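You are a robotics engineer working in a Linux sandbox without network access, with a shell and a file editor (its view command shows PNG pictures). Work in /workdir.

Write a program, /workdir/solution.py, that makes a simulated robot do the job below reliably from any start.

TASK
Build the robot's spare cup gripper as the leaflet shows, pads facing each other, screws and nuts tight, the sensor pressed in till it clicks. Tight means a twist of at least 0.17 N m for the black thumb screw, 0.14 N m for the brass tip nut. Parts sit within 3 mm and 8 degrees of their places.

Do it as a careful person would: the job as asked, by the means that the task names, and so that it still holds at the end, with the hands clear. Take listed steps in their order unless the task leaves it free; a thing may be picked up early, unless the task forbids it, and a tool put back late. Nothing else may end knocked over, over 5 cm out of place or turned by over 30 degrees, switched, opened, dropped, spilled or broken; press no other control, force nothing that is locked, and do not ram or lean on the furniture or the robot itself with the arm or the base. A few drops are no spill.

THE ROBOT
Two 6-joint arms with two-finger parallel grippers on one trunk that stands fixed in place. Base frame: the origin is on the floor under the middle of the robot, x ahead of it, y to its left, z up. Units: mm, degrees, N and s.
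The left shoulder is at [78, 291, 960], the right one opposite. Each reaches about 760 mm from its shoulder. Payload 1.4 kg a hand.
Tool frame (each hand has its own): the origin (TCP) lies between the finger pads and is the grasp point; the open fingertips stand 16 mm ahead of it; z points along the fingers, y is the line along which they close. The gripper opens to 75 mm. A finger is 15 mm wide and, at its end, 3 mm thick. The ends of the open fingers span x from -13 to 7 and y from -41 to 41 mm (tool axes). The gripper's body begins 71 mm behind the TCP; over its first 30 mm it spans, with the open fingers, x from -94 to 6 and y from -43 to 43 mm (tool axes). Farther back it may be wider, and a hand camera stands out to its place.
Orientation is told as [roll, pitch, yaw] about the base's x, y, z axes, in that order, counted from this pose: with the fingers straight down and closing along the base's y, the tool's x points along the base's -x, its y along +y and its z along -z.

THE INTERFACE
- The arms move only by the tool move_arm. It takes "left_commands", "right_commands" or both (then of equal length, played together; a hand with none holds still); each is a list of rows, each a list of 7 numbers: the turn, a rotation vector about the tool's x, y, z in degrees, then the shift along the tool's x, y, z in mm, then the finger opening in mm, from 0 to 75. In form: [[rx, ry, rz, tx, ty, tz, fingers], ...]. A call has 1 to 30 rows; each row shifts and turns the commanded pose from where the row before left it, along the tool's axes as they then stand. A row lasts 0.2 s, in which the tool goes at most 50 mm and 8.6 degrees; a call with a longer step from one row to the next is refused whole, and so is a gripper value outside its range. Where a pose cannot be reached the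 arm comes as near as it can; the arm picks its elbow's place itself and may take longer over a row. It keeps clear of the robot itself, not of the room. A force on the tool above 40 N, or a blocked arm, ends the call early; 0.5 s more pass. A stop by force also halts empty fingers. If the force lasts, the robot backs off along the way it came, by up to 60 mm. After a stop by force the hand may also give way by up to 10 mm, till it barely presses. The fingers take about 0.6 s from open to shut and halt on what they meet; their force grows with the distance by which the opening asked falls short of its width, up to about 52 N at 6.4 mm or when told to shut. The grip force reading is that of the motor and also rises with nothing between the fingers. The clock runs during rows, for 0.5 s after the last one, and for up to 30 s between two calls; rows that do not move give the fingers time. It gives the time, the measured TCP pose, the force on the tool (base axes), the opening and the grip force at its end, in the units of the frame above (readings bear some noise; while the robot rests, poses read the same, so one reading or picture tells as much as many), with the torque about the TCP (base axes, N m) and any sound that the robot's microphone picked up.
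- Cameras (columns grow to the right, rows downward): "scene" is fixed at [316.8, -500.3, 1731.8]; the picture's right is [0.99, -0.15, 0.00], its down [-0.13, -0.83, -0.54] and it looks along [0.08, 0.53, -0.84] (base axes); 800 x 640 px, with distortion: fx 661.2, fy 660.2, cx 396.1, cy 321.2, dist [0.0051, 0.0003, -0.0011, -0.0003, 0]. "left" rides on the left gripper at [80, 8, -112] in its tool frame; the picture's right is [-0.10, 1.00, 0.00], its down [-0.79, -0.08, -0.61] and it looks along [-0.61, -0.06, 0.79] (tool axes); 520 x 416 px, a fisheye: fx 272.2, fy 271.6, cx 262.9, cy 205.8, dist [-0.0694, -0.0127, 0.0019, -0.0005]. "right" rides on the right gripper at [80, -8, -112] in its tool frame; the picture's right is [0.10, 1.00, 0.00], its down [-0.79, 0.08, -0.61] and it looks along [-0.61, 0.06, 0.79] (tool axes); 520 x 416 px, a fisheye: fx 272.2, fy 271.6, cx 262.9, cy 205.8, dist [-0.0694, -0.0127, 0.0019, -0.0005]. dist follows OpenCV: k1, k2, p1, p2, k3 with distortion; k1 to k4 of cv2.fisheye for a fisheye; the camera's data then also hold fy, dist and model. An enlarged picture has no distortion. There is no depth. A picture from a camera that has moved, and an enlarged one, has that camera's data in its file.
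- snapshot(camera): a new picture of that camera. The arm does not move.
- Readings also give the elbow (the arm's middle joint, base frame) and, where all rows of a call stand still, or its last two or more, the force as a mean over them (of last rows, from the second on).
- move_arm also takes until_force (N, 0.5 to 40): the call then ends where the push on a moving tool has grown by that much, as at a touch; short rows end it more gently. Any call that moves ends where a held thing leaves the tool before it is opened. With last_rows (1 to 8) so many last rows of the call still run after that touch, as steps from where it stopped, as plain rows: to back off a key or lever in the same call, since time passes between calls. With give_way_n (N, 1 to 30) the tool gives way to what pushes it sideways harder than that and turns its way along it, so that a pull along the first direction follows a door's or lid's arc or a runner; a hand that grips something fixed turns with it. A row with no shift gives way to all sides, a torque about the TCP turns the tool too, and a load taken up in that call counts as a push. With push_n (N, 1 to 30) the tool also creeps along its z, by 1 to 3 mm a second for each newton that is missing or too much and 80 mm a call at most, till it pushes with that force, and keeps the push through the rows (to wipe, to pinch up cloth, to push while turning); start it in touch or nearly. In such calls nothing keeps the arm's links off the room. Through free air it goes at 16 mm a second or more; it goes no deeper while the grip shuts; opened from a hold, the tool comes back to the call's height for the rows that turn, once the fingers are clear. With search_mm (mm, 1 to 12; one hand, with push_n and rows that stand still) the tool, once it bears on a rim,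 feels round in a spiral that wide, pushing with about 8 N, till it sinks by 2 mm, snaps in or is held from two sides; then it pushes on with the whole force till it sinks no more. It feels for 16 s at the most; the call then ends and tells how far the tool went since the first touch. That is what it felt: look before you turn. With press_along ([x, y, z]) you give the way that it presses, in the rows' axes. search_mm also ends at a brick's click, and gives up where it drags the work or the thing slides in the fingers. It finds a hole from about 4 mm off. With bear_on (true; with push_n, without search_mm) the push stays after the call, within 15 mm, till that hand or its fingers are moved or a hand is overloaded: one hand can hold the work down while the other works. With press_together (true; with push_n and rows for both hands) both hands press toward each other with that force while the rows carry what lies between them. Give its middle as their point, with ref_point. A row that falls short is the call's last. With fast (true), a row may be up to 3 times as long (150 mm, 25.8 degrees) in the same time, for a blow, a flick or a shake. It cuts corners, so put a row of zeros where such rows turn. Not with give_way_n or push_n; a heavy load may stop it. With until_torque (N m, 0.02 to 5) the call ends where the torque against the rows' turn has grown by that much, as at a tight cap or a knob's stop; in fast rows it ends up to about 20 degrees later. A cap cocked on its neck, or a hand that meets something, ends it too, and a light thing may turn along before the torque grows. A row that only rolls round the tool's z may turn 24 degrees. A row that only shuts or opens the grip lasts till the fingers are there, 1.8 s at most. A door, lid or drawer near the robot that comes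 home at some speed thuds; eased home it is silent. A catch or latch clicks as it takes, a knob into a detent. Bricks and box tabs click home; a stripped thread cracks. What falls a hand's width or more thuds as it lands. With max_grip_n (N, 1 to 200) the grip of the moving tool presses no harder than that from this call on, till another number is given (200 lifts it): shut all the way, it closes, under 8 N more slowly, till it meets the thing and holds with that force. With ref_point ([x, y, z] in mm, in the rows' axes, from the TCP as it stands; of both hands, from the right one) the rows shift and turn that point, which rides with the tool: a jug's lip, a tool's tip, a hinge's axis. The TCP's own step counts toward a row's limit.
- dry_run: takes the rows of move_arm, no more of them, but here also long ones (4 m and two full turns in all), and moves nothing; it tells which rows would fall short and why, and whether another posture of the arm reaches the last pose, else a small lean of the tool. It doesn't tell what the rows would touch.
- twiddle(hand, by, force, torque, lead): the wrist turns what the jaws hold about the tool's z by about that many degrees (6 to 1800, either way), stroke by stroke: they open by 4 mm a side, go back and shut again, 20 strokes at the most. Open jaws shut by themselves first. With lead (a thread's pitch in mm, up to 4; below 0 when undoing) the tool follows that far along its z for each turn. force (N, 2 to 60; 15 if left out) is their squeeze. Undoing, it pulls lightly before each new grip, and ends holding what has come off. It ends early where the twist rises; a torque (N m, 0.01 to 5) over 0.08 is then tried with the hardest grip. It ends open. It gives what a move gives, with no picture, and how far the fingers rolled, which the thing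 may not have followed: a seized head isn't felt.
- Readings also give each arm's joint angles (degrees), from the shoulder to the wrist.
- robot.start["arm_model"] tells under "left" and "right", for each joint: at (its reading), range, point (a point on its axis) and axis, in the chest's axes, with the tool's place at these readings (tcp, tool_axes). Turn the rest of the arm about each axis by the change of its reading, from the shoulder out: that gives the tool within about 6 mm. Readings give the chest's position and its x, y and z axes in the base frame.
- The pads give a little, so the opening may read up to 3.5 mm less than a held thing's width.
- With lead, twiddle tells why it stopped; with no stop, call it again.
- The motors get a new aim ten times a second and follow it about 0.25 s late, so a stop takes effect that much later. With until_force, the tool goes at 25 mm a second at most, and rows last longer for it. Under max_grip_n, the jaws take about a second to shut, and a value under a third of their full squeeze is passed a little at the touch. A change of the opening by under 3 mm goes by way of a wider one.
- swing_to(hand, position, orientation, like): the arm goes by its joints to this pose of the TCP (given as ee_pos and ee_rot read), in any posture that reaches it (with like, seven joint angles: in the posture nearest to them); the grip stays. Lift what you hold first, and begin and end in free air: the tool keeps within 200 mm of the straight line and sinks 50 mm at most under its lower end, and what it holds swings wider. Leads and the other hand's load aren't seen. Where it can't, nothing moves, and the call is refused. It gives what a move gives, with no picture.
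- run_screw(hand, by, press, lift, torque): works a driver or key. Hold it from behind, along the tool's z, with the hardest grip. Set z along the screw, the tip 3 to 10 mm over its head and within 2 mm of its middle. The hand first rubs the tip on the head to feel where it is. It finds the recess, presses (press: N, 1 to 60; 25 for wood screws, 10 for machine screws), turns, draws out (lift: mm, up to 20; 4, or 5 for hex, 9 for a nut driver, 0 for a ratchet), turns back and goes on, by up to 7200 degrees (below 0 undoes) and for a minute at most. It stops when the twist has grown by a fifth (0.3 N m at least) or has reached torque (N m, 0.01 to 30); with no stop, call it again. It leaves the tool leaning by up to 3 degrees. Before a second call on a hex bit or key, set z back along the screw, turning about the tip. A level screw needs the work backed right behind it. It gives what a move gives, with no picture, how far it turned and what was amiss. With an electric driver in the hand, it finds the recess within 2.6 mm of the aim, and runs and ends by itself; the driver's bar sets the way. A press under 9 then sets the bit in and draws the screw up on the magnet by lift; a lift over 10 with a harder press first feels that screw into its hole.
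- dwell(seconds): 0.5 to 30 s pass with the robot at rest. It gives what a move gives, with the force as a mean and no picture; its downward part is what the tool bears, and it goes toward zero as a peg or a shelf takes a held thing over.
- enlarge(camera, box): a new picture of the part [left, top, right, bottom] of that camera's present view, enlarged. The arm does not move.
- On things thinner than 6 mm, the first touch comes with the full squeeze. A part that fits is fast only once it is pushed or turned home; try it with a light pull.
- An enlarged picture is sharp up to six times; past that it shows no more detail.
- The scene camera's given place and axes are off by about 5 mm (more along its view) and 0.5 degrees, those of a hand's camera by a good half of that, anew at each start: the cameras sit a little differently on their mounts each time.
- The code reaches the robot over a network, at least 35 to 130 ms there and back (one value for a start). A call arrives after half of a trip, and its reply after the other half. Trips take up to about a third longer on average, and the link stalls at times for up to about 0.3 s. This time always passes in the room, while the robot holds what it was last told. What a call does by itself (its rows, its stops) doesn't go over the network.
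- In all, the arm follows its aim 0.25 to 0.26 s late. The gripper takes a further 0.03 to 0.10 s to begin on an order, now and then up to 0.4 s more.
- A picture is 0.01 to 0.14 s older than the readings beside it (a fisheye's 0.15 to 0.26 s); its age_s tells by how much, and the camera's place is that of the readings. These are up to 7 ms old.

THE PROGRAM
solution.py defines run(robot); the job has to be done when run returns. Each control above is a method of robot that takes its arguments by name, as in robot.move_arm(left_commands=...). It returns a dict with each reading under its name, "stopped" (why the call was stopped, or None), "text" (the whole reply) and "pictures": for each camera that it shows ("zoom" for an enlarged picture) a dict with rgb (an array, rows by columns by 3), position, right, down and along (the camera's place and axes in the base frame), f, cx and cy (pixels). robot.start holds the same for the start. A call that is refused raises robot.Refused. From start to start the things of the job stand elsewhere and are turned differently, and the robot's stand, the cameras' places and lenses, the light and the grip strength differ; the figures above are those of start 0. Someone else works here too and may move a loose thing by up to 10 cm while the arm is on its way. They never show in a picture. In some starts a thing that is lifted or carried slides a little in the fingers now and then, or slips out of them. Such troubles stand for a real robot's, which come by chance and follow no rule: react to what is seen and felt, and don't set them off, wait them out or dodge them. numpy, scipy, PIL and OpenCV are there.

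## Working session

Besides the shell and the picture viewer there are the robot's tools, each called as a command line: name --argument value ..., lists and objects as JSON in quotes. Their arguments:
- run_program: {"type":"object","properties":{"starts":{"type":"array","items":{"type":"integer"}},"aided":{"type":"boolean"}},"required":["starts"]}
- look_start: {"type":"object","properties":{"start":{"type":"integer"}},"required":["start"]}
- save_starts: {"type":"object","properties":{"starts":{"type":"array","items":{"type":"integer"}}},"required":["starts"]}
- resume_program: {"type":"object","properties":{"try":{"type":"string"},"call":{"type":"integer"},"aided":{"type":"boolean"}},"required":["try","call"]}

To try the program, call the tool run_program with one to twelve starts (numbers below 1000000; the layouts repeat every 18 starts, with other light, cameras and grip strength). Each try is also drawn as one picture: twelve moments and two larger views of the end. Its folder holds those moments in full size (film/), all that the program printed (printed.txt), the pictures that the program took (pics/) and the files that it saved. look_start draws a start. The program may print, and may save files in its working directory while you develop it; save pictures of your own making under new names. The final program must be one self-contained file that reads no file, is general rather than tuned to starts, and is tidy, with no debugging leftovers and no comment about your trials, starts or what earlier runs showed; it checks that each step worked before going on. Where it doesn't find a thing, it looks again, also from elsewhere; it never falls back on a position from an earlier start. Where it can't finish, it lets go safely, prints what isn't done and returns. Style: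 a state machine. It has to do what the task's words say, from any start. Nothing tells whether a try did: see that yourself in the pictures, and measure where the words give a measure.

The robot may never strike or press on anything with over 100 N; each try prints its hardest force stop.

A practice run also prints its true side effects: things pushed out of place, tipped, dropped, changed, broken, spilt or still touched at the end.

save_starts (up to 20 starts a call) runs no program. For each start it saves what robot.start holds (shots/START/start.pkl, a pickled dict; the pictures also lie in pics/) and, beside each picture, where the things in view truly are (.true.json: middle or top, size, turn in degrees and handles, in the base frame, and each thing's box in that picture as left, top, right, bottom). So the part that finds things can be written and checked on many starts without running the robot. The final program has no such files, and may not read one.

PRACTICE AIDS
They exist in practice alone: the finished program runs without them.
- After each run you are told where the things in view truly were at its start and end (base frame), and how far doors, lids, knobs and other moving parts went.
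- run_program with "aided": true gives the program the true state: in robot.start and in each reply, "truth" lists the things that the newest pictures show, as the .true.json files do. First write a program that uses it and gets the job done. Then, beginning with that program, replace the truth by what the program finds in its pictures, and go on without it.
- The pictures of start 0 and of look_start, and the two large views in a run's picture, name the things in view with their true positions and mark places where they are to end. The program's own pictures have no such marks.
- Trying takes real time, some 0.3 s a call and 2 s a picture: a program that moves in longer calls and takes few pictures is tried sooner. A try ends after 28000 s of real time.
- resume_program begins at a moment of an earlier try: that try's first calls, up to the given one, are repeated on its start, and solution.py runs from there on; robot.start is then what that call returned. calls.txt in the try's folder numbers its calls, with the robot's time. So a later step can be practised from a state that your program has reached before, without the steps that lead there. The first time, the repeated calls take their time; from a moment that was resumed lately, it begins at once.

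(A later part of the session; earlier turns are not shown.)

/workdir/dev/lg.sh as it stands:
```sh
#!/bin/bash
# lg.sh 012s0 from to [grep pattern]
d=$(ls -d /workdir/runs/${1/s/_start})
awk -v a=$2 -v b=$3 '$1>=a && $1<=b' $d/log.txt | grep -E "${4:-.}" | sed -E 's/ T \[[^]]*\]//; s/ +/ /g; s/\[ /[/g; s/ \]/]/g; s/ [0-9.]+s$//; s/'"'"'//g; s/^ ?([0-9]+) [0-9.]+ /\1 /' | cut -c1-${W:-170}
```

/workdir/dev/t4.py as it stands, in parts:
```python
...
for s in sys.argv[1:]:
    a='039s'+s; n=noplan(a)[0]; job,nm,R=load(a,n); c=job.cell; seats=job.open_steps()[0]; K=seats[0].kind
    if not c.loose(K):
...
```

```bash
cd /workdir/dev; cat d_miss.py | head -30; python d_miss.py 038; python d_miss.py 039;  python d_miss.py 040; W=170 ./lg.sh 040s187 270 340 "DIP|align|grasp change|SETBACK|STATE"
```

```text
import glob,re,sys,numpy as np
for run in sys.argv[1:]:
    st={}
    for d in sorted(glob.glob('/workdir/runs/%s_*/log.txt'%run)):
        cur=None
        for l in open(d):
            w=l.split()
            if len(w)<3: continue
            if w[2]=='PLAN': cur=dict(k=re.match(r'.*PLAN (.*) (left|right)',l)[1].split()[-1],n=w[0],s=d.split('start')[1][:3],lift=[],m=None,g=[],drop=0)
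            if not cur: continue
            if w[2]=='LIFT': cur['lift'].append(float(w[3]))
            if 'DROP' in l: cur['drop']=1
            if w[2]=='grasp': cur['g'].append([float(x) for x in re.search(r'\[(.*?)\]',l)[1].split()])
            if w[2]=='DIP':
                if cur['m'] is None: st.setdefault(cur['k'],[]).append(cur)
                cur['m']=int(w[3]); cur['last']=re.search(r'\[(.*?)\]',l)[1]
    print(run,{k:''.join('%x'%c['m'] for c in v if not c['drop']) for k,v in st.items()})
    if run==sys.argv[-1]:
        for k,v in st.items():
            for c in v:
                if c['m']>1 and not c['drop']: print(c['s'],c['n'],k,c['m'],c['lift'],'g0',np.round(c['g'][0],1),'sum',np.sum(c['g'],0).round(1),'last',' '.join(c['last'].split()))
038 {'pinion': '000010000000', 'rack': '101013010015001100000000', 'dowel': '000020000000000000010000', 'cover': '00300000000', 'screw': '000000000000000000000', 'sensor': '0000000000', 'finger': '00000000010000000000', 'pad': '0000113100003130001', 'plate': '000032000000000000', 'nut': '00000094000000000b170'}
146 143 rack 3 [] g0 [-0.1 -0.1 -1.3 -0.4 -0.2  0.3] sum [-0.3  0.  -0.8 -0.2 -0.   0.1] last 1.01 -0.18 0.35 -0.42 -0.13 0.27
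151 166 rack 5 [] g0 [ 0.2  0.1  0.2 -0.1 -0.4  0.1] sum [ 0.4  0.1  0.3 -0.4  0.  -0.1] last 0.36 0.17 0.14 -0.23 -0.07 0.09
146 235 dowel 2 [] g0 [-0.5 -0.1 -0.4 -0.2  1.5 -0. ] sum [-0.1 -0.2 -1.  -0.1  1.5 -0. ] last 0.04 -0.17 -0.03 0.15 -0.03 -0.
147 325 cover 3 [] g0 [-0.2 -0.1 -0.7 -0.2  0.2  0.3] sum [-0.2 -0.1 -0.7 -0.2  0.5  0.2] last -0.49 0.86 6.41 0.31 0.18 -0.1
149 795 pad 3 [] g0 [-0.6 -0.  -0.2  0.   0.6  0.4] sum [-0.7 -0.1 -0.1  0.1  1.9  0.4] last 1.9 -0.03 -1.27 -0.6 -0.48 0.35
154 809 pad 3 [] g0 [-0.7 -0.   0.6 -1.  -0.  -0. ] sum [-0.4  0.1 -0.1 -1.1 -0.3 -0.2] last 0.42 -0.74 -1.11 0.26 0.2 -0.27
156 766 pad 3 [] g0 [-0.1  0.  -0.2  0.4 -0.   0.1] sum [ 0.   0.  -0.5  0.2 -0.2 -0. ] last 0.76 -0.42 -0.51 0.15 -0.17 -0.11
147 947 plate 3 [] g0 [-0.2  0.2  1.1 -0.  -0.9  0.1] sum [-0.   0.4  0.9  0.5 -1.   0.2] last 2.8 0.43 -2.06 0.16 0.11 0.36
147 1049 plate 2 [] g0 [ 1.  -0.2 -1.8  0.3  1.8 -0.2] sum [-0.   0.1 -0.   0.4  1.  -0.4] last -0.63 0.12 0.18 0.17 0.27 0.29
147 1228 nut 9 [] g0 [ 0.5 -0.2 -1.   0.   2.5 -0.2] sum [ 1.3 -0.2 -3.8  0.2  3.3 -0.8] last 6.63 -0.02 5.69 -0.64 -0.32 -0.25
147 1424 nut 4 [] g0 [-0.7  0.  -0.1 -0.1  3.1  0.3] sum [-0.9 -0.1  0.2 -0.3  6.   1.2] last -2.4 0.5 6.4 0.75 2.07 -0.23
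158 801 nut 11 [] g0 [ 0.   0.2 -0.9  0.   2.4 -0.1] sum [ 0.3  0.5 -2.   0.2  5.6 -0.5] last 4.91 0.46 11.69 0.47 -1.23 0.08
159 904 nut 7 [] g0 [-0.2 -0.1 -0.6  0.   3.  -0.3] sum [-0.8  0.  -0.6  0.1  5.5 -0.9] last -3.71 -0.25 7.66 -0.45 0.13 0.06
039 {'pinion': '00b7000000', 'rack': '1131003203000110042', 'dowel': '0000000000000', 'cover': '0020', 'screw': '000060', 'sensor': '00', 'finger': '0000', 'pad': '03b09', 'plate': '0000', 'nut': '000'}
168 186 pinion 11 [-1.1, 0.5, 0.7] g0 [-0.   0.   0.2 -0.1  0.4  0.6] sum [ 1.5 -0.1 -2.  -0.1  0.4  0.2] last 4.67 0.78 9.05 0.52 -0.44 -0.03
168 367 pinion 7 [1.6, 1.3] g0 [ 2.2 -0.2 -1.6 -0.   1.   0.7] sum [ 7.7 -3.  -1.4 -0.3  3.3 11. ] last 1.74 -2.39 -0.62 0.28 0.9 -0.69
163 103 rack 3 [-0.0, -0.8] g0 [ 7.5  0.  -0.3 -0.3 -8.2 -0. ] sum [  7.1   0.1   0.   -0.1 -13.4  -0.5] last 2.54 0.79 -0.29 0.01 0.12 0.06
167 337 rack 3 [1.4, -1.1] g0 [ 0.8  0.  -1.2  0.3 -1.2  0.3] sum [ 0.9  0.  -0.7 -0.  -1.3  0.2] last 1.17 0.46 0.6 0.38 -0.14 -0.09
168 664 rack 2 [1.2, -0.1] g0 [ 0.3  0.  -1.3  0.1 -0.4  0. ] sum [ 0.5 -0.  -1.7 -0.2 -0.3  0.1] last 0.22 -0.26 -0. 0.02 -0.05 -0.09
170 113 rack 3 [-0.8, -0.0] g0 [-0.9  0.  -0.6 -0.3  0.4  0.2] sum [-1.  -0.1 -0.2  0.   0.5  0.2] last -1.09 -0.41 -0.58 0.06 -0.3 0.
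179 124 rack 4 [0.6, 0.1] g0 [-0.1  0.  -0.4  0.2 -0.2 -0.1] sum [ 0.3  0.1 -0.6 -0.1 -0.3 -0.2] last 0.37 0.21 -0.11 0.17 -0.1 0.19
179 186 rack 2 [1.2, -1.3] g0 [ 0.6  0.1 -0.4 -0.3 -0.2  0.1] sum [ 0.7  0.1 -0.2 -0.1 -0.  -0. ] last -0.29 -0.13 -0.14 -0.01 0.13 0.27
172 285 cover 2 [0.2, -0.0] g0 [ 1.1  0.  -0.7 -0.  -0.1  0. ] sum [ 0.8  0.  -0.6  0.3  1.3 -0.2] last 2.86 2.25 6.2 0.18 -0.3 0.13
172 391 screw 6 [0.2, -1.1] g0 [-1.3  0.2  2.4 -0.4 -0.9  0.6] sum [-0.8  0.1  1.9 -0.   0.4  0.2] last 1.11 0.46 5.74 -0.55 0.93 0.69
162 843 pad 3 [0.8, 0.8] g0 [ 0.6  0.1 -0.2 -0.4  0.8 -1.5] sum [ 7.2  0.3 -4.6 -3.6  3.1 -3.2] last 1.08 0.11 -0.6 1.15 0.27 0.78
172 970 pad 11 [0.1, -0.4, 0.5] g0 [-0.3  0.1  0.   0.1  0.  -0.3] sum [-0.1 -0.3 -0.3  0.4 -0.2  0.2] last -0.68 2.41 -45.91 -0.49 0.93 0.09
172 1194 pad 9 [1.2, 0.4] g0 [ 2.2  0.2  0.2 -0.1  0.6  0.5] sum [ 1.8  0.1  0.4 -0.3  3.7  0. ] last 1.27 0.33 -0.81 -0.2 -0.68 -0.51
040 {'rack': '01101060000500060102', 'dowel': '04000000022000000000', 'cover': '06500039000', 'screw': '00080000000010000', 'sensor': '00000000', 'finger': '000020000000000', 'pinion': '0001000000', 'pad': '001002b100', 'plate': '0000000', 'nut': '0000000'}
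183 172 rack 6 [-0.1, 0.2] g0 [-0.4 -0.  -0.5  0.4 -0.5  0. ] sum [-0.2 -0.1 -0.3  0.1 -0.   0.3] last -0.42 -0.09 -0.07 -0.12 0.19 0.14
186 147 rack 5 [-0.1, -1.0] g0 [ 2.   0.  -0.4  0.1 -7.6 -0.1] sum [ 1.3 -0.1  0.3  0.1 -6.8 -0. ] last 1.55 0.52 0.15 -0.1 -0.14 0.07
188 278 rack 6 [-0.7, 0.4] g0 [ 0.1  0.2 -0.1  0.1 -0.1 -0.3] sum [ 0.8  0.  -0.6  0.2  5.9 -0.2] last -1.46 0.5 0.24 -0.19 -0.5 0.02
191 139 rack 2 [1.0, -0.4] g0 [-0.1  0.2 -1.1 -0.3 -0.5 -0.4] sum [-0.2  0.1 -0.6 -0.3 -0.2 -0.2] last -0.72 -0.23 -0. -0. -0.05 -0.09
180 227 dowel 4 [-0.3, -0.2] g0 [ 0.5 -0.   0.2  0.   0.6  0.3] sum [-1.6 -0.  -1.9 -0.2  2.9 -0.2] last 0.04 0.32 1.35 0.96 0.72 0.5
185 183 dowel 2 [-0.3, 0.5] g0 [-0.1  0.  -0.2 -0.1  0.4 -0.2] sum [-0.  -0.  -0.3 -0.1  0.3 -0.1] last 0.12 0.27 0.38 -0.02 0.02 -0.
186 251 dowel 2 [-0.6, -0.4] g0 [-0.1 -0.2 -0.2  0.   0.   0.1] sum [-0.1 -0.2 -0.1 -0.2 -0.1 -0.1] last -2.35 -0.48 0.65 -0.24 0.53 -0.03
182 372 cover 6 [1.0, -0.8] g0 [-0.3 -0.4  0.2 -1.1 -0.1  0.9] sum [-0.7 -0.2  0.1 -0.7  4.   0.9] last 2.28 1.27 5.69 0.79 0.03 0.03
183 356 cover 5 [-0.6, 0.4] g0 [ 0.1 -0.3 -0.8  0.   0.2  0.6] sum [ 0.1 -0.  -0.7  0.1 -1.   0.4] last 1.38 -0.71 7.02 0.01 0.04 0.06
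187 252 cover 3 [-0.1, -0.5] g0 [ 3.  -0.2  3.  -0.2 -0.7  0.3] sum [ 2.4  0.1  3.  -0.2  7.6  0.1] last -1.55 -0.92 7.92 -0.38 -0.76 0.04
188 468 cover 9 [-0.1, 0.3, -0.8] g0 [-0.9  0.2  1.2 -0.3  0.2  0.4] sum [ 0.   0.1 -0.2 -0.3 -1.6  0. ] last 1.59 0.72 7.51 0.11 -0.07 0.01
182 616 screw 8 [1.7, -0.6] g0 [ 0.2  0.1 -0.8 -0.2 -0.9 -1.1] sum [ 0.2  0.1  0.4 -1.4 -5.2 -1.4] last -0.39 0.86 7.71 0.5 0.58 0.08
183 903 finger 2 [-3.1, 0.3] g0 [ 1.8 -0.1  0.3  0.4  1.2 -0.2] sum [ 2.6 -0.6  0.4  1.   2.5 -0.1] last 1.45 0.58 -0.73 0.56 -0.17 0.04
186 766 pad 2 [-0.2, -0.3] g0 [ 1.1  0.1 -1.8  0.1 -0.8  0.3] sum [ 1.2 -0.  -1.8 -0.3 -0.3 -0.1] last 0.14 -0.33 -0.05 -0.16 -1.43 0.81
190 846 pad 11 [0.0, 1.0, -0.3] g0 [-0.6  0.1  0.6 -0.1  0.3 -0.4] sum [-2.4  0.2  3.4 -0.2  0.5 -0.7] last 1.87 -2.81 -49.36 -1.73 -2.64 0.04
271 grasp change [3.03 -0.18 3. -0.15 -0.72 0.29]
277 grasp change [0.09 -0.01 -0.03 -0.04 0.04 0.01]
277 align [0.19 0.71 72.21] [0.18 0.08 0.33]
284 grasp change [-0.07 -0.04 0.07 -0.25 -0. 0.11]
284 DIP 0 67 [0.25 -0.16 67.72 -0.26 -0.04 0.08] [2.2 -1.7 -0.6]
287 grasp change [0.17 -0.14 -0.07 -0.12 0.03 0.13]
287 align [0.17 0.52 18.34] [0.22 -0.02 0.01]
291 grasp change [-0.07 -0.06 0.19 0.07 0.07 0.02]
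291 DIP 0 12 [0.17 -0.49 12.8 0.06 -0.28 0.] [-0.2 0.9 -1.]
294 grasp change [-0.09 0.88 -0.3 0.25 -0.17 -0.67]
294 DIP 0 9 [-0.08 0.06 8.84 0.52 0.22 0.35] [3.4 -2.2 -1.9]
294 STATE push_home cover real 656 cpu 68
297 grasp change [0.2 -0.18 -0.42 0.05 0.38 0.12]
297 DIP 0 5 [-0.66 0.08 7.16 0.22 -0.42 -0.24] [3.1 -0.8 0.1]
301 grasp change [-0.16 -0.12 -0.26 -0.08 0.65 0.12]
301 DIP 0 4 [-0.97 0.19 7.29 -0.2 -0.79 -0.2] [-3. 2.2 -0.6]
305 grasp change [-0.2 0.02 -0.06 0.02 2.55 -0.03]
305 DIP 0 3 [-0.7 0.03 5.48 0.02 -2.58 -0.08] [0.5 0.6 4.1]
310 grasp change [-0.57 -0.24 0.2 0.2 1.4 0.1]
310 align [-0.21 -0.51 19.29] [1.56 0.1 -0.11]
317 grasp change [-0.1 0.03 -0.13 -0.11 -0.02 0.11]
317 DIP 3 12 [-0.51 -0.34 13.46 -0.28 -0.11 -0.03] [-0.5 -0.1 -0.8]
320 grasp change [-0.05 0.16 -0.09 0.11 -0.11 -0.17]
320 DIP 3 9 [-1.56 -1.31 9.51 -0.1 0.21 0.04] [-3.9 0.7 -0.8]
323 grasp change [0.01 0.21 0.01 -0.18 2.31 0.1]
323 DIP 3 5 [-0.97 -1.09 6.71 -0.31 -2.1 0.04] [0.2 -0.1 3.3]
327 grasp change [-0.17 0.04 -0.1 -0.12 1. 0.08]
327 DIP 3 4 [-1.55 -0.92 7.92 -0.38 -0.76 0.04] [-2.2 0.5 3.9]
328 SETBACK the cover has swung in the jaws
328 STATE recover cover real 725 cpu 71
328 STATE put_back cover real 725 cpu 71
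332 grasp change [0.37 -0.3 0.97 0.19 0.19 -0.2]
333 SETBACK the left arm was stopped on its way: stopped in row 6 (left hand): the held thing left the tool; the commanded pose is now the measured one
333 STATE recover cover real 744 cpu 72
334 STATE take_stock real 745 cpu 72
340 STATE choose real 762 cpu 74
340 STATE pick cover real 763 cpu 75
```

```bash
cd /workdir/dev; W=170 ./lg.sh 040s188 480 667 "DIP|SETBACK|STATE|SEATED";  W=170 ./lg.sh 040s183 370 457 "DIP|SETBACK|STATE|SEATED"; W=170 ./lg.sh 040s182 280 480 "DIP|SETBACK|STATE|SEATED"
```

```text
492 DIP 0 67 [-0.66 0.45 66.59 -0.02 0.04 -0.06] [0.4 0.5 -1.3]
502 DIP 0 12 [0.13 -0.65 12.64 -0.19 -2.05 -0.15] [-1.5 0.6 1.7]
509 DIP 1 12 [1.04 -1.01 11.69 -0.14 -0.08 -0.02] [0.3 0. -1.5]
509 STATE push_home cover real 1094 cpu 105
512 DIP 1 5 [1.2 -0.47 7.87 0.05 -0.07 0.06] [-2.8 0.3 6.]
516 DIP 1 4 [0.42 -1.05 7.5 -0.48 -0.02 0.1] [0.7 -0.1 10.8]
520 DIP 1 3 [0.44 -0.8 7.46 -0.32 -0.04 0.12] [1. 0.4 14.9]
531 DIP 4 12 [-0.58 -0.46 12.31 -0.13 0.23 -0.2] [0.1 0.2 -1.3]
534 DIP 4 5 [0.6 -0.12 7.32 -0.06 -0.48 -0.09] [0.6 0.3 8.6]
538 DIP 4 4 [0.21 0.14 7.67 0.13 -0.02 0.06] [1.8 -0.6 11.3]
542 DIP 4 3 [0.59 -0.42 7.47 0. -0.19 0.04] [-4.2 0.6 10.6]
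559 DIP 7 12 [-2.59 -1.82 16.05 -0.48 0.06 -0.07] [1.1 0.5 8.8]
568 DIP 8 12 [1.62 1.42 15.57 -0.31 0.03 -0.01] [0.2 0.4 5.3]
577 DIP 9 12 [1.34 -0.5 11.35 -0.24 -0.01 -0.01] [-1.7 0.7 -1.6]
580 DIP 9 5 [1.37 0.29 7.75 0.07 -0.01 -0.02] [0.6 1. 4.4]
584 DIP 9 4 [1.56 0.91 7.53 0.14 -0.07 -0.03] [0.8 0.5 8.]
588 DIP 9 3 [1.59 0.72 7.51 0.11 -0.07 0.01] [-2.2 0.7 8.5]
590 SETBACK the cover does not go in
590 STATE recover cover real 1253 cpu 110
590 STATE put_back cover real 1253 cpu 110
605 STATE choose real 1293 cpu 114
605 STATE pick cover real 1293 cpu 114
614 STATE offer cover real 1314 cpu 118
632 DIP 0 67 [-0.32 -0.45 64.58 -0.36 -0.01 0.07] [-0.2 0.3 -2.4]
635 SETBACK the cover slipped out of the jaws
635 STATE recover cover real 1360 cpu 119
636 STATE inspect cover real 1361 cpu 119
643 SEATED cover 0.73 [0.97 1.04 9.28 -8.94 -2.11 0.79] 771
643 STATE retake cover real 1371 cpu 120
655 STATE push_home cover real 1386 cpu 121
658 DIP 0 5 [-0.23 0.23 9.66 0.48 1.52 -0.38] [-2.3 -1.8 2.8]
662 DIP 0 4 [-0.71 -0.84 5.88 -0.3 -0.04 0.02] [1.8 0.3 7.4]
662 STATE let_go cover real 1399 cpu 121
665 STATE inspect cover real 1404 cpu 121
667 SEATED cover 0.82 [0.32 0.2 0.43 -0.24 0.05 0.52] 529
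667 STATE choose real 1407 cpu 122
667 STATE pick thumb screw real 1408 cpu 122
383 DIP 0 67 [-2.43 -0.25 71.41 -0. 0.35 0.07] [2.1 0.9 -1.]
391 DIP 1 67 [-0.36 0.77 70.57 0.12 0.62 -0.04] [0.7 0.3 -1.2]
402 DIP 2 67 [-3.85 0.16 70.16 0.17 2.26 0.2] [1.4 1. 2.1]
412 DIP 3 67 [0.79 -0.71 70.73 0.02 0.19 -0.1] [1.3 1.1 -1.4]
423 DIP 4 67 [-0.47 1.74 70.31 0.15 0.47 -0.22] [0.5 0.8 0.9]
435 DIP 5 67 [2.87 -0.81 66.55 -0.12 -0.17 -0.03] [0.5 0.1 -0.4]
444 DIP 5 12 [1.81 -1.06 11.65 -0.04 -0.01 0.19] [-2.1 -0.7 -1.9]
444 STATE push_home cover real 1085 cpu 114
447 DIP 5 5 [0.47 -0.01 7.6 0.1 0.39 -0.21] [1.3 0.2 5.1]
451 DIP 5 4 [1.38 -0.71 7.02 0.01 0.04 0.06] [-0.4 -0.5 1.6]
451 STATE let_go cover real 1099 cpu 114
455 STATE inspect cover real 1105 cpu 114
457 SEATED cover 0.75 [-0.26 0.1 0.43 -0.14 -0.09 0.49] 634
457 STATE choose real 1107 cpu 115
457 STATE pick thumb screw real 1107 cpu 115
280 SETBACK the cover slipped out of the jaws
280 STATE recover cover real 692 cpu 88
281 STATE inspect cover real 694 cpu 88
288 SEATED cover 0.58 [-0.84 0.32 17. 4.79 -1.14 -0.61] 757
288 STATE retake cover real 705 cpu 89
298 STATE push_home cover real 718 cpu 89
301 DIP 0 5 [0.17 0.42 12.43 0.94 -0.28 -0.39] [0.7 -1.8 13.4]
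305 DIP 0 4 [1.62 0.2 10.97 -0.02 0.58 0.04] [-0.5 -2.5 17.9]
309 DIP 0 3 [1.74 -0.63 11.98 1.37 0.18 -0.13] [-1.2 -2.5 14.4]
326 DIP 3 12 [0.41 -0.36 15.18 -0.65 0.16 -0.01] [0. -1. 5.]
334 DIP 4 12 [0.12 -0.45 12.62 0.19 1.64 0.01] [0.8 0.4 0.8]
342 DIP 5 12 [0.03 0.09 14.66 0.54 -0.16 -0.22] [0. -0.4 4.4]
351 DIP 6 12 [1.36 -0.34 13.41 0.64 0.6 -0.07] [0.7 -0.6 1.9]
354 DIP 6 9 [0.93 -0.76 10.21 -0.67 0.48 0.73] [2.4 1.2 -0.8]
357 DIP 6 5 [2.68 0.1 7.98 0. 4.51 -0.65] [0.3 -0.7 6.]
358 SETBACK the cover has swung in the jaws
358 STATE recover cover real 838 cpu 93
358 STATE put_back cover real 838 cpu 93
370 STATE choose real 877 cpu 96
372 STATE pick cover real 885 cpu 97
385 STATE offer cover real 910 cpu 99
399 DIP 0 67 [0.48 -0.7 67.43 -0.08 -0.13 -0.02] [-0.2 -1.2 -1.1]
407 DIP 0 12 [2.97 -1.96 14.76 0.64 -0.64 0.13] [-0.2 -1.1 2.3]
418 DIP 1 12 [-0.01 -0.18 15.13 -0.09 0.03 0.05] [-4.1 -0.7 4.7]
426 DIP 2 12 [-3.84 -4.32 0.14 -0.48 1.41 -0.3] [1.6 0.3 2.3]
440 DIP 3 12 [0.54 0.16 13.93 -0.6 0.04 0.14] [0.7 -0.6 -0.7]
443 DIP 3 9 [-0.07 -0.29 7.9 -0.42 0.16 0.08] [-2.8 -0.7 -1.8]
443 STATE push_home cover real 1034 cpu 103
446 DIP 3 5 [1.75 1.14 9.99 -0.29 0.02 0.08] [2.6 0. -1.2]
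450 DIP 3 4 [6.44 -0.02 10.51 -0.27 0.23 -0.29] [2.2 -0.4 7.8]
454 DIP 3 3 [3.84 -0.4 12.01 0.09 -0.16 0.02] [0.2 -0.6 9.3]
470 DIP 6 12 [1.66 1.7 12.95 1.28 -0.01 -0.1] [-0.9 0. -0.4]
473 DIP 6 9 [1.7 1.38 9.28 0.6 0.02 -0.04] [3.4 0.1 -2.]
476 DIP 6 5 [2.28 1.27 5.69 0.79 0.03 0.03] [2.5 0.1 -2.3]
476 STATE let_go cover real 1098 cpu 105
478 STATE inspect cover real 1101 cpu 105
480 SEATED cover 0.77 [1.8 -0.43 -1.28 -0.18 -0.05 0.52] 324
480 STATE choose real 1104 cpu 106
480 STATE pick thumb screw real 1105 cpu 107
```

```bash
cd /workdir/dev; for x in "183 190 268" "186 165 251" "188 295 399" "182 630 730" "190 860 1139"; do set -- $x; echo == $1; W=120 ./lg.sh 040s$1 $2 $3 "DIP|SETBACK|SEATED|centre [-0-9]"; done
```

```text
== 183
195 DIP 0 6 [0.4 1.1 9.9 0.39 0.14 0.01] [-4.7 -2.6 5.1]
206 DIP 1 6 [4.6 -0.95 8.58 0.03 -0.89 0.03] [1.8 1. 3.3]
215 DIP 2 6 [3.81 -1.14 8.33 -0.12 -1.04 -0.04] [1. 0.2 4.3]
226 DIP 3 6 [2.24 -0.54 8.87 -0.27 -0.43 -0.12] [-0.2 0.2 3.4]
233 DIP 4 6 [2.48 -1.08 8.53 0.05 -0.91 -0.32] [0.8 -0.6 4.]
244 DIP 5 6 [-1.91 0.74 10. 0.03 -0.07 -0.1] [1.3 -0.5 7.]
255 DIP 6 6 [2.9 -0.57 6.5 -0.02 -0.37 -0.28] [-3.9 -2.1 -1.2]
258 DIP 6 -1.0 [-0.42 -0.09 -0.07 -0.12 0.19 0.14] [0.8 0.5 3.8]
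263 SEATED jaw rack 0.68 [-0.18 -0.02 0.02 0.08 0.04 0.23] 658
== 186
174 DIP 0 6 [-0.28 -0.56 8.83 -0.3 -0.07 -0.05] [1.5 -1.9 8.2]
177 DIP 0 3 [-0.17 -0.59 8.69 -0.33 -0.19 -0.05] [-2. -0.5 9.]
187 DIP 1 6 [-1.14 -2.46 9.63 -0.45 0.09 0.05] [3.2 -2.3 4.2]
195 DIP 2 6 [0.66 1.12 10.29 0.13 0.3 0.31] [1.9 -0.7 10.3]
207 DIP 3 6 [-1.3 -1.05 9.48 -0.41 0.3 0.01] [2.5 -2. 3.2]
217 DIP 4 6 [0.68 1.32 10.65 -0.47 -0.28 0.18] [2.4 -0.8 6.1]
237 DIP 5 6 [0.89 -0.58 4.89 -0.11 -0.09 0.08] [4.1 -2.4 -1.1]
240 DIP 5 -1.0 [1.55 0.52 0.15 -0.1 -0.14 0.07] [2.9 -1.9 3.2]
240 centre 1.4753159235415212
243 centre 1.4243944135741875
246 centre 0.1244320023898104
251 SEATED jaw rack 0.6 [1.24 -1.12 0.17 -0.03 0.5 0.67] 692
== 188
305 DIP 0 6 [0.39 1.72 10.11 0.19 0.01 -0.07] [1.1 0. 8.6]
314 DIP 1 6 [-0.33 -1.61 8.73 -0.16 -0.5 -0.06] [2.4 -0.4 6.9]
321 DIP 2 6 [0.67 -0.6 7.61 -0.23 -1.38 0.21] [1.2 -2.4 7.5]
331 DIP 3 6 [-0.37 -0.45 8.67 -0.13 -0.23 0.26] [-0.2 -0.2 7.]
335 DIP 3 3 [-0.13 -0.48 6.55 -0.3 -2.44 0.28] [-2. -1.3 6.9]
345 DIP 4 6 [-0.75 1.8 10.19 0.08 0.12 -0.08] [-0.5 -0.6 10.5]
358 DIP 5 6 [1.09 -2.57 8.37 -0.35 -0.91 0.03] [1.4 -1. 9.4]
373 DIP 6 6 [-2.24 -0.32 6.52 -0.08 0.03 0.18] [0.6 -0.2 -0.3]
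377 DIP 6 -1.0 [-1.46 0.5 0.24 -0.19 -0.5 0.02] [0.3 2. 4.1]
377 centre -1.7241464288983348
381 centre -1.7206128808282892
385 centre -1.5655013774224182
389 centre -1.1600338166854418
393 centre -0.7159244950838786
399 SEATED jaw rack 0.63 [0.01 -0.22 0.2 -0.02 0.17 0.52] 956
== 182
643 DIP 0 10 [-1.26 -0.67 14.98 -0.17 1.63 -0.28] [-2.5 -2.8 4.5]
661 DIP 1 10 [0.11 -1.96 15.01 -1.53 1.39 -0.33] [-0.3 0.2 2.2]
672 DIP 2 10 [1.22 0.12 10.27 0.36 -0.15 0.21] [0.5 -0.5 -0.4]
675 DIP 2 5.2 [-0.2 1.15 8.94 0.73 -0.07 0.32] [-0.4 -0.7 0.9]
679 DIP 2 4.2 [-0.27 1.05 8.79 0.68 0.27 -0.13] [-0.2 -1.8 3.3]
683 DIP 2 3.2 [-0.32 0.88 8.22 -0.05 0.41 -0.09] [1.4 2.1 3.]
696 DIP 5 10 [1.16 0.35 11.25 -0.09 0.35 -0.22] [-0.4 -2.5 1.2]
699 DIP 5 7 [-0.17 1.08 8.88 0.56 -0.1 -0.08] [1.4 -1.6 0.4]
702 DIP 5 5.2 [-0.33 0.83 8.6 -0.11 0.56 -0.01] [4.2 3.3 3.2]
706 DIP 5 4.2 [-0.04 0.72 8.32 -0.16 -0.07 -0.34] [3. -3.1 3.]
710 DIP 5 3.2 [-0.29 0.71 8.11 -0.28 0.54 -0.19] [2.3 -3.4 4.9]
725 DIP 8 10 [0.38 -0.26 12.68 -0.8 0.14 -0.09] [-0.5 -0.5 1.1]
728 DIP 8 7 [-0.17 0.58 8.48 0.49 -0.14 -0.04] [-3.4 -1.8 3.1]
== 190
867 DIP 0 42 [-2.46 -0.6 -45.64 -0.32 0.51 0.37] [0.6 -1.3 5.5]
876 DIP 1 42 [-1.46 -1.84 -45.54 -0.53 0.3 -0.31] [-3.2 -2.5 3.6]
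891 DIP 2 42 [1.96 -1.13 -45.3 -0.32 -0.85 -0.22] [1.1 -0.8 7.2]
901 DIP 3 42 [0.87 -1.55 -44.44 0.38 0.16 0.3] [-2.1 -2.3 4.7]
904 DIP 3 39 [1.53 -1.81 -44.49 0.15 -1.16 0.14] [0.9 -2.6 11.2]
917 DIP 4 42 [0.83 0.75 -44.74 0.21 0.07 0.02] [2.1 -1.2 2.9]
920 DIP 4 39 [-0.66 0.67 -45.57 0.21 -0.62 -0.76] [-0.8 -3.3 9.7]
928 DIP 5 42 [-1.09 -1.19 -44.78 0.09 -0.13 -0.18] [1.6 -2. 9.6]
931 DIP 5 39 [-0.29 -2.66 -44.75 -0.21 -1.28 -0.21] [1.2 -0.6 6.6]
943 DIP 6 42 [2.71 -0.43 -41.57 0.35 0.27 -0.23] [-0.6 0.4 1.2]
946 DIP 6 -1.0 [1.43 -0.51 1.35 0.65 0.54 -0.25] [-0.2 -0.6 1.1]
946 centre 2.6297517437277964
949 centre 2.6881482326904425
952 centre 1.7673417569941812
955 centre -1.5188351220338954
958 centre -1.5365730365769104
961 centre -1.5050120784257104
964 centre -1.5095100133951862
967 centre -0.734874081373549
972 SEATED pad 0.59 [-0.03 1.36 4.57 0.92 0.93 1.39] 284
984 DIP 6 -1.0 [-0.2 -0.43 -2.22 0.9 -0.56 -1.41] [-0.4 0.2 1.8]
988 DIP 6 -2.0 [1.2 -0.13 -1.39 -0.26 -1.81 -1.16] [-0.5 -1.6 8.]
992 DIP 6 -3.0 [0.69 0.36 -1.52 0.76 -1.42 -0.15] [-1.6 -0.7 7.4]
1010 DIP 9 42 [4.35 1.06 -47.34 -0.53 -1.06 0.83] [-1.1 -3.5 12.7]
1033 DIP 10 42 [0.17 1.08 -49.58 -0.55 -1. 1.7] [-3.1 -7.5 22.7]
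1059 DIP 11 42 [1.87 -2.81 -49.36 -1.73 -2.64 0.04] [-4.6 -1.4 21.1]
1060 SETBACK the pad does not go in
1102 DIP 0 42 [0.14 -1. 44.1 -0.55 -0.58 0.14] [-0.5 -0.4 2.6]
1105 DIP 0 39 [0.46 -1.22 44. -0.96 -0.62 0.19] [-1.4 -2.1 9.2]
1119 DIP 1 42 [-0.71 -0.44 42.24 -0.94 -0.34 0.03] [-2.9 0. -0.1]
1122 DIP 1 -1.0 [-1.18 -0.25 -1.52 0.36 0.64 -0.31] [-1.2 -0.6 1.2]
1122 centre 2.192134495146611
1125 centre 2.030876001218725
1128 centre 1.7991449971929614
1131 centre 0.9326884257814034
1134 centre 0.6727649959401856
1139 SEATED pad 0.79 [0.48 -0.61 0.12 -0.48 2.08 -0.48] 363
1139 SETBACK no arm can bring the pad to its seat
```

```bash
cd /workdir/dev; cat d_slip.py; python d_slip.py 2>&1 | tail -40; W=200 ./lg.sh 040s181 102 117 "^ *[0-9]+ +[0-9.]+ +[lr] |PLAN"; W=200 ./lg.sh 040s188 1134 1150 "^ *[0-9]+ +[0-9.]+ +[lr] |PLAN"; cat lg.sh
```

```text
import glob,re,sys
for d in sorted(glob.glob('/workdir/runs/*/log.txt')):
    if d.split('/')[3][:3]<(sys.argv[1] if sys.argv[1:] else '0'): continue
    t0=None; st=''; n=0
    for l in open(d):
        w=l.split()
        if len(w)<4 or not w[0].isdigit(): continue
        if w[2]=='STATE': st=' '.join(w[3:-4])
        if 'set_jaws<close' in l or 'set_jaws<pick' in l: t0=float(w[1]); n+=1
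        if ('left the tool' in l and w[2] in 'lr') or (w[2]=='SETBACK' and 'slipped' in l):
            print(d.split('/')[3],w[0],w[1],'grasp',n,'after %.1f s'%(float(w[1])-t0) if t0 else '',st,w[3],w[4],re.search(r'\[.*?\]|$',l)[0],re.search(r'row \d+|$',l)[0])
029_start104 869 1046.4 grasp 2 after 2.5 s  the sensor  
030_start104 1062 1227.8 grasp 6 after 5.7 s insert 23 swing<travel [271.7 388.9 952.6] row 13
030_start104 1293 1449.7 grasp 10 after 42.2 s tighten 12 circle<wind [371.5 355.1 842.9] row 12
030_start104 1354 1517.2 grasp 11 after 49.7 s tighten 12 circle<wind [372.4 354.9 842.5] row 12
032_start126 554 814.5 grasp 8 after 269.4 s tighten thumb screw 10 circle<stroke_on [482.3  61.2 868.6] row 8
032_start127 554 741.5 grasp 8 after 211.7 s tighten thumb screw 9 circle<stroke_on [486.   98.8 855.4] row 6
032_start127 1235 1548.1 grasp 19 after 139.7 s tighten tip nut 17 circle<stroke_on [480.8 249.7 902.3] row 17
032_start127 1252 1577.3 grasp 19 after 168.9 s recover tip nut 1 relax<withdraw [479.7 249.1 901.6] row 1
032_start127 1272 1623.6 grasp 19 after 215.2 s tighten tip nut 6 circle<stroke_on [478.1 249.7 901.4] row 6
032_start127 1284 1646.3 grasp 19 after 237.9 s tighten tip nut 17 circle<stroke_on [461.7 261.5 905.9] row 9
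032_start127 1301 1668.8 grasp 19 after 260.4 s tighten tip nut 17 circle<stroke_on [460.9 263.8 905.2] row 10
032_start127 1318 1693.4 grasp 19 after 285.0 s tighten tip nut 17 circle<stroke_on [481.2 249.5 901.4] row 17
032_start127 1356 1784.5 grasp 19 after 376.1 s tighten tip nut 6 circle<stroke_on [478.3 249.9 902.7] row 6
032_start128 459 417.5 grasp 5 after 5.1 s insert dowel 14 swing<travel [ 434.5 -238.6  871.7] row 11
032_start138 146 151.1 grasp 3 after 7.9 s relay jaw rack the jaw  
032_start138 1507 1583.5 grasp 20 after 4.6 s insert tip plate 19 swing<travel [423.7 -25.  952.4] row 8
032_start138 1784 1900.7 grasp 23 after 152.1 s tighten tip nut 12 circle<stroke_on [478.2  38.5 920.6] row 12
032_start138 1850 2038.2 grasp 23 after 289.6 s tighten tip nut 12 circle<stroke_on [481.   35.3 919.1] row 9
032_start138 1867 2061.3 grasp 23 after 312.7 s tighten tip nut 12 circle<stroke_on [462.8  55.9 916.8] row 10
038_start145 244 302.2 grasp 6 after 6.8 s offer cover 19 swing<travel [476.5 197.8 924.7] row 18
038_start156 551 835.8 grasp 10 after 2.6 s pick sensor the sensor  
038_start159 167 227.1 grasp 5 after 6.3 s offer jaw rack 30 swing<travel [561.8 327.4 999. ] row 14
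038_start160 392 539.1 grasp 10 after 5.5 s offer thumb screw 18 swing<travel [534.6 -66.8 978.4] row 10
039_start163 77 122.6 grasp 1 after 13.0 s offer pinion the pinion  
039_start167 132 199.8 grasp 1 after 14.1 s offer pinion the pinion  
039_start168 628 788.4 grasp 8 after 14.7 s offer jaw rack the jaw  
039_start169 121 174.5 grasp 3 after 8.2 s offer jaw rack the jaw  
039_start173 111 151.3 grasp 1 after 2.6 s pick pinion the pinion  
039_start173 168 216.1 grasp 3 after 2.6 s pick jaw rack the jaw  
039_start176 80 115.3 grasp 1 after 12.7 s offer pinion the pinion  
039_start179 117 159.3 grasp 2 after 9.6 s offer pinion the pinion  
040_start180 70 105.0 grasp 1 after 10.5 s offer pinion the pinion  
040_start181 115 170.1 grasp 2 after 5.4 s offer jaw rack 20 swing<travel [392.1 218.3 925.3] row 11
040_start182 280 380.6 grasp 7 after 11.1 s offer cover the cover  
040_start184 873 1385.5 grasp 17 after 9.9 s offer pad the pad  
040_start187 333 419.4 grasp 6 after 72.6 s put_back cover 22 swing<travel [485.6 115.  949.1] row 6
040_start187 356 458.7 grasp 7 after 11.8 s offer cover the cover  
040_start188 633 795.6 grasp 12 after 30.0 s offer cover 14 settle<bring [480.7 198.  847.2] row 14
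040_start188 635 798.0 grasp 12 after 32.4 s offer cover the cover  
040_start188 1148 1593.3 grasp 21 after 7.2 s offer pad 30 swing<travel [366.2 126.2 958. ] row 19
102 PLAN jaw rack left cost 0.2 lean [0, 0] seat
103 l 10 swing<travel [319.7 178.2 866.7] F [-0.3 0.8 0.9] op 24.1 0.2 
104 l 3 settle<travel [321.5 177.9 864.4] F [-0.7 1.1 0.2] op 24.1 0.0 
106 l 3 settle<pick [320.8 176.5 852.7] F [-0.2 0.3 0.7] op 24.1 0.1 
107 l 5 settle<pick [324. 178.1 818.3] F [-0.4 0.2 0.7] op 24.1 0.0 
108 l 3 settle<pick [323.5 176.2 818.6] F [0. 0.2 0.3] op 24.1 0.1 
109 l 3 settle<pick [323.6 176.4 818.7] F [2.2 -0.1 -0.9] op 24.1 0.1 
110 l 3 settle<pick [323.6 176.4 818.8] F [2.2 -1.3 -0.5] op 24.1 0.1 
112 l 3 settle<pick [321.7 176.6 812.9] F [-1.6 1.6 -0.3] op 24.1 0.1 
113 l 2 set_jaws<close [321.7 176.4 812.5] F [0. -0.6 -0.3] op 11.2 49.5 {max_grip_n: 200} 
114 l 10 back_off<pick [320.9 178.9 843.9] F [0.2 -0.5 -2.] op 11.2 50.2 
115 l 20 swing<travel [392.1 218.3 925.3] F [3. -0.5 1.1] op 0.0 37.5 heard: thud | stopped in row 11 (left hand): the held thing left the tool; the commanded pose is now the measured one
116 l 2 set_jaws<note_fall [391.1 216.9 925.3] F [2.7 -0.9 -0.5] op 18.0 0.0 
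117 l 21 swing<park [65.4 477.5 987.6] F [0.7 2. 0.9] op 18.0 0.0 
1134 PLAN pad left cost 0.9 lean [-10, -10] seat
1135 l 15 swing<travel [340. 118.1 819.] F [-0.3 -0.7 0.5] op 44.4 0.0 
1137 l 3 settle<pick [342.6 127.3 806.9] F [-0.5 0.1 0.] op 44.4 0.0 
1138 l 3 settle<pick [340.7 123.8 807.4] F [-0.6 0.9 -0.6] op 44.4 0.0 
1139 l 3 settle<pick [340.4 125.4 808.] F [0.5 -0.5 -0.8] op 44.4 0.1 
1140 l 6 settle<pick [338.9 124.4 760.5] F [0.9 0.7 -0.1] op 44.4 0.0 
1141 l 3 settle<pick [340.1 122.6 762.5] F [2.2 -0.5 -0.3] op 44.4 0.1 
1142 l 3 settle<pick [340.3 124.1 762.3] F [1.5 -2.1 -0.9] op 44.4 0.0 
1144 l 3 settle<pick [337.2 120.1 757.8] F [-1.9 1.3 0.6] op 44.4 0.0 
1145 l 3 settle<pick [339. 123. 758.2] F [-0.1 -0.9 -1.] op 44.4 0.1 
1146 l 2 set_jaws<close [339.1 122.8 758.4] F [0.8 -1.3 0.3] op 30.9 56.1 {max_grip_n: 200} 
1147 l 10 back_off<pick [338.2 124.1 789.8] F [0.1 0.1 -1.1] op 30.9 56.0 
1148 l 30 swing<travel [366.2 126.2 958.] F [-0.5 -0.4 0.4] op 0.0 38.8 heard: thud, thud, thud | stopped in row 19 (left hand): the held thing left the tool; the commanded pose is now the measured on
1149 l 2 set_jaws<note_fall [365.4 127.8 957.6] F [1.4 -1.5 0.6] op 38.1 0.2 
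1150 l 14 swing<park [222.1 410.8 993.6] F [1.8 0.1 0.8] op 38.1 0.1 
#!/bin/bash
# lg.sh 012s0 from to [grep pattern]
d=$(ls -d /workdir/runs/${1/s/_start})
awk -v a=$2 -v b=$3 '$1>=a && $1<=b' $d/log.txt | grep -E "${4:-.}" | sed -E 's/ T \[[^]]*\]//; s/ +/ /g; s/\[ /[/g; s/ \]/]/g; s/ [0-9.]+s$//; s/'"'"'//g; s/^ ?([0-9]+) [0-9.]+ /\1 /' | cut -c1-${W:-170}
```

View /workdir/runs/040_start181/film.png

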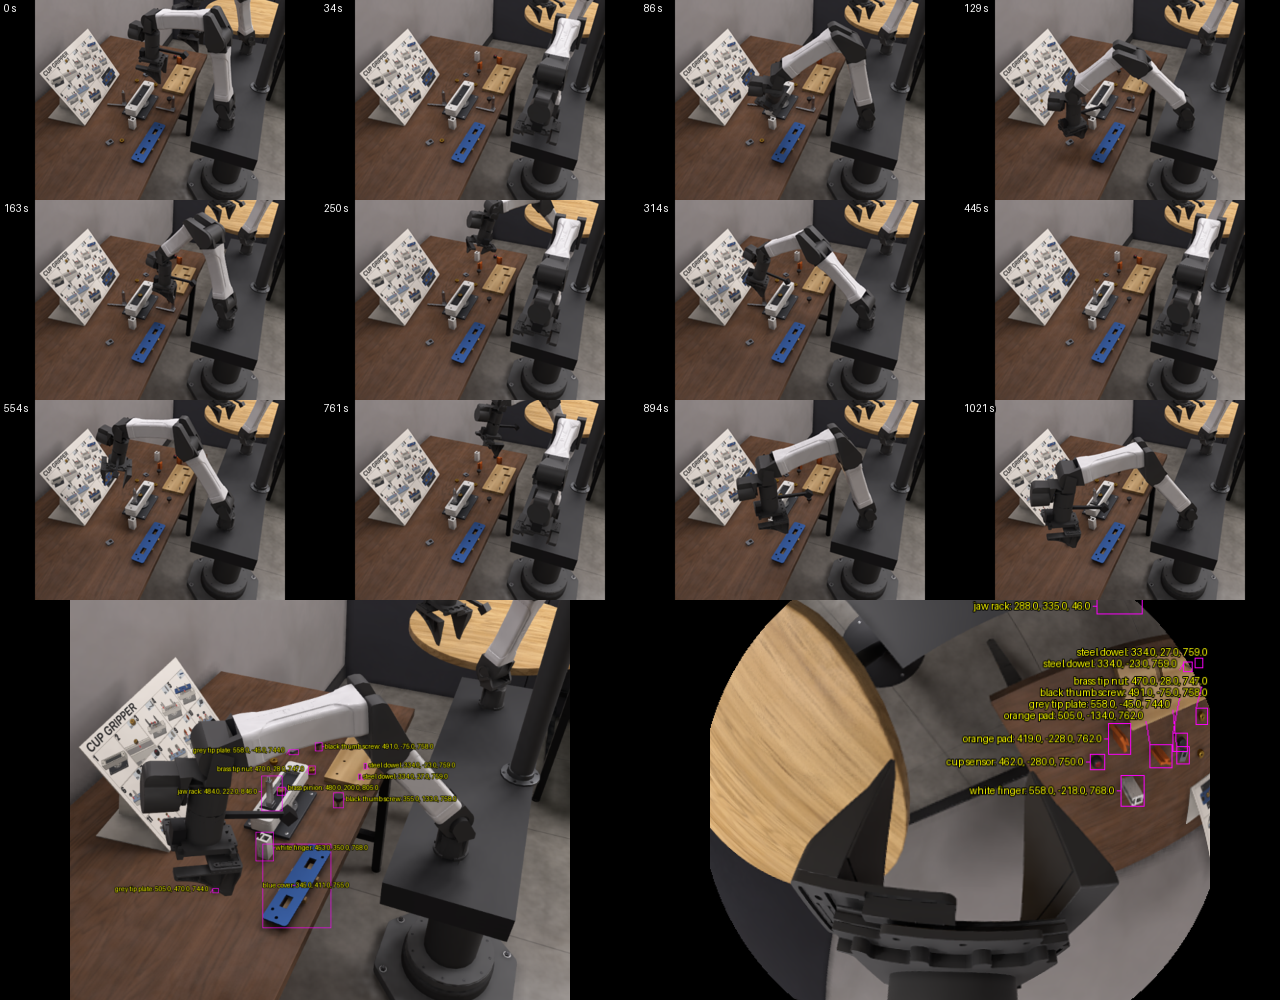

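```bash
cd /workdir/dev; cat t1.py | head -12; sed -i "s/a='039s'+s;/a=s;/" t4.py; export OMP_NUM_THREADS=1; (timeout 250 python t4.py 040s180 > /tmp/a.txt 2>&1 &); timeout 250 python t4.py 040s186 040s190 | tail -n +2; tail -n +2 /tmp/a.txt; for x in "180 690 702" "186 830 980" "190 1139 1223" "189 77 130" "187 356 372"; do set -- $x; echo == $1;  W=250 ./lg.sh 040s$1 $2 $3 "TRUTH";  W=150 ./lg.sh 040s$1 $2 $3 "fit (finger|pad|pinion|cover) .*score 0.[3-9]" | head -8; done
```

```text
from off import *
import time,re
def noplan(a):
    """call numbers of the choose states that ended without a plan"""
    return [int(l.split()[0]) for l in open(rundir(a)+'/log.txt') if 'SETBACK no arm can bring' in l]
if __name__=='__main__':
  for s in sys.argv[1:]:
    a='039s'+s; L=open(rundir(a)+'/log.txt').read().split('\n')
    print('==',s,[re.sub(r"'(name|size)': [^:]*, '","'",l.split('TRUTH')[1]) for l in L if 'TRUTH' in l][-1:])
    for i,l in [(i,l) for i,l in enumerate(L) if 'SETBACK no arm can bring' in l][:3]:
        k=re.search('bring the (.*) to',l)[1]; st=[x for x in L[:i] if ' stock ' in x][-1]
        print('  ',l.split()[0],[re.sub(r'array|np.float64| +',' ',x) for x in re.findall(r"\('%s', (.*?\)\))"%k,st)])
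040s186 pad [-157. -144.  -63.] 90 None pick inf 0.3s
edges 4
(-17.9, [-17.6, -17.9, -18.4, -9.9], 50, np.float64(3.5), True)
(-16.1, [-15.0, -16.1, -15.9, -12.4], 50, np.float64(3.1), True)
(-8.5, [-8.3, -8.5, -8.8, -7.1], 50, np.float64(4.8), True)
(-6.7, [-6.4, -6.7, -6.9, -6.3], 50, np.float64(4.7), True)
040s190 pad [166.  77. -62.] 90 ('left', np.float64(22.4), False, [10, 10]) pick inf 1.9s
040s180 finger [-295. -165.  -56.] 90 None pick inf 0.2s
edges 3
(-17.7, [-17.7, -17.3, -4.2, 8.0], 50, np.float64(5.8), True)
(-17.6, [-17.3, -17.6, -6.7, 8.0], 50, np.float64(5.4), True)
(-13.0, [-13.0, -13.0, -4.0, 8.0], 50, np.float64(6.5), True)
== 180
690 TRUTH [{name: white finger, centre: [602.0, -27.0, 768.0], size: [27.0, 24.0, 56.0], yaw: -149.0, tilt: 0, foot_top_z: [740.0, 796.0]}, {name: white finger, centre: [644.0, -145.0, 754.0], size: [27.0, 24.0, 56.0], yaw: -12.0, tilt: 90, foot_top_
700 fit finger fit_resting<identify [(s, 700)] score 0.61 n 216 d [-1.41 -0.38 0.14 -0.13 -0.39 -2.46]
700 fit finger fit_resting<identify [(s, 700)] score 0.49 n 213 d [0.29 0.05 -0.12 0.63 1.13 -2.27]
700 fit finger fit_resting<identify [(s, 700)] score 0.48 n 223 d [1.84 -2.41 0.16 0.56 1.14 -2.34]
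700 fit finger fit_resting<identify [(s, 700)] score 0.90 n 165 d [-1.47 -0.34 0.17 -0.18 -0.38 -2.5]
== 186
830 TRUTH [{name: orange pad, centre: [625.0, -56.0, 751.0], size: [15.0, 32.0, 45.0], yaw: 37.0, tilt: 90, foot_top_z: [734.0, 767.0]}, {name: orange pad, centre: [481.0, 141.0, 850.0], size: [15.0, 32.0, 45.0], yaw: 91.0, tilt: 1, foot_top_z: [828.
834 fit pad fit_resting<identify [(s, 834)] score 0.46 n 135 d [0.17 -0.01 0.02 0.06 -0.09 -5.33]
834 fit pad fit_resting<identify [(s, 834)] score 0.32 n 189 d [2.75 2.16 0.13 0.21 0.02 5.35]
838 fit pad fit_resting<identify [(s, 838)] score 0.46 n 136 d [3.32 2.86 0.02 0.06 -0.08 -5.33]
838 fit pad fit_resting<identify [(s, 838)] score 0.36 n 189 d [2.76 2.31 0.13 0.22 -0.06 5.76]
845 fit pad fit_resting<identify [(s, 845)] score 0.44 n 134 d [0.98 0.74 -0.04 0.04 0.04 -5.4]
845 fit pad fit_resting<identify [(s, 845)] score 0.31 n 194 d [2.79 1.81 0.13 0.15 -0.1 -4.86]
852 fit pad fit_resting<identify [(s, 852)] score 0.45 n 136 d [3.23 2.81 0.01 0.05 -0.1 -5.3]
852 fit pad fit_resting<identify [(s, 852)] score 0.35 n 187 d [6.64 4.86 0.01 0.23 -0.08 5.83]
== 190
1139 fit finger sight_tower<sight_seat [(r, 1138), (s, 1139)] score 0.80 n 198 d [0.03 -0.06 -0.02 -0.07 -0.04 -0.05]
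1139 fit pad search_along<sight_seated [(r, 1138), (s, 1139)] score 0.79 n 363 d [0.35 -0.2 0.49 -1.42 -0.01 -0.34]
1139 fit pad search_along<sight_seated [(r, 1138), (s, 1139)] score 0.62 n 374 d [0.34 0.01 -0.2 -0.26 -0.02 -0.38]
1156 fit pad fit_resting<identify [(s, 1156)] score 0.43 n 53 d [0.51 -1.54 0.01 0.02 -0.07 1.38]
1156 fit pad fit_resting<identify [(s, 1156)] score 0.45 n 87 d [-1.15 0.8 -0.04 -0.04 0.37 3.83]
1158 fit pad fit_resting<identify [(s, 1158)] score 0.41 n 53 d [0.48 -1.57 0.01 0.01 -0.08 1.27]
1158 fit pad fit_resting<identify [(s, 1158)] score 0.46 n 87 d [-1.07 0.98 -0.02 -0.01 0.37 3.79]
1163 fit pad fit_resting<identify [(r, 1163)] score 0.39 n 153 d [-2.25 7.8 -0.01 -0.02 -0.28 1.11]
== 189
77 TRUTH [{name: brass pinion, centre: [517.0, 150.0, 810.0], size: [19.0, 19.0, 9.0], yaw: 89.0, tilt: 139, foot_top_z: [801.0, 820.0]}]
123 fit pinion fit_resting<identify [(l, 123)] score 0.30 n 27 d [-6.89 -1.98 -0.01 0. -0.01 0.43]
124 fit pinion fit_resting<identify [(l, 124)] score 0.33 n 83 d [0.88 -0.2 0.03 -0.02 0.04 0.64]
124 fit pinion fit_resting<identify [(l, 124)] score 0.32 n 35 d [3.79 -0.96 -0.01 0.01 -0.04 3.21]
127 fit pinion fit_resting<identify [(l, 127)] score 0.34 n 22 d [-3.44 -2.24 -0.01 -0.01 0. 0.93]
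== 187
359 fit cover search_along<sight_seated [(l, 358), (s, 359)] score 0.44 n 718 d [1.46 -0.43 -0.43 -0.46 0.15 0.54]
359 fit cover search_along<sight_seated [(l, 358), (s, 359)] score 0.38 n 752 d [1.49 -0.06 -2.52 -1.32 0.51 0.67]
362 fit cover search_along<sight_seated [(l, 361), (s, 362)] score 0.38 n 794 d [1.12 -0.23 0.3 -0.45 2.81 0.06]
362 fit cover search_along<sight_seated [(l, 361), (s, 362)] score 0.34 n 800 d [0.86 -0.19 0.32 -1.92 2.38 -0.29]
```

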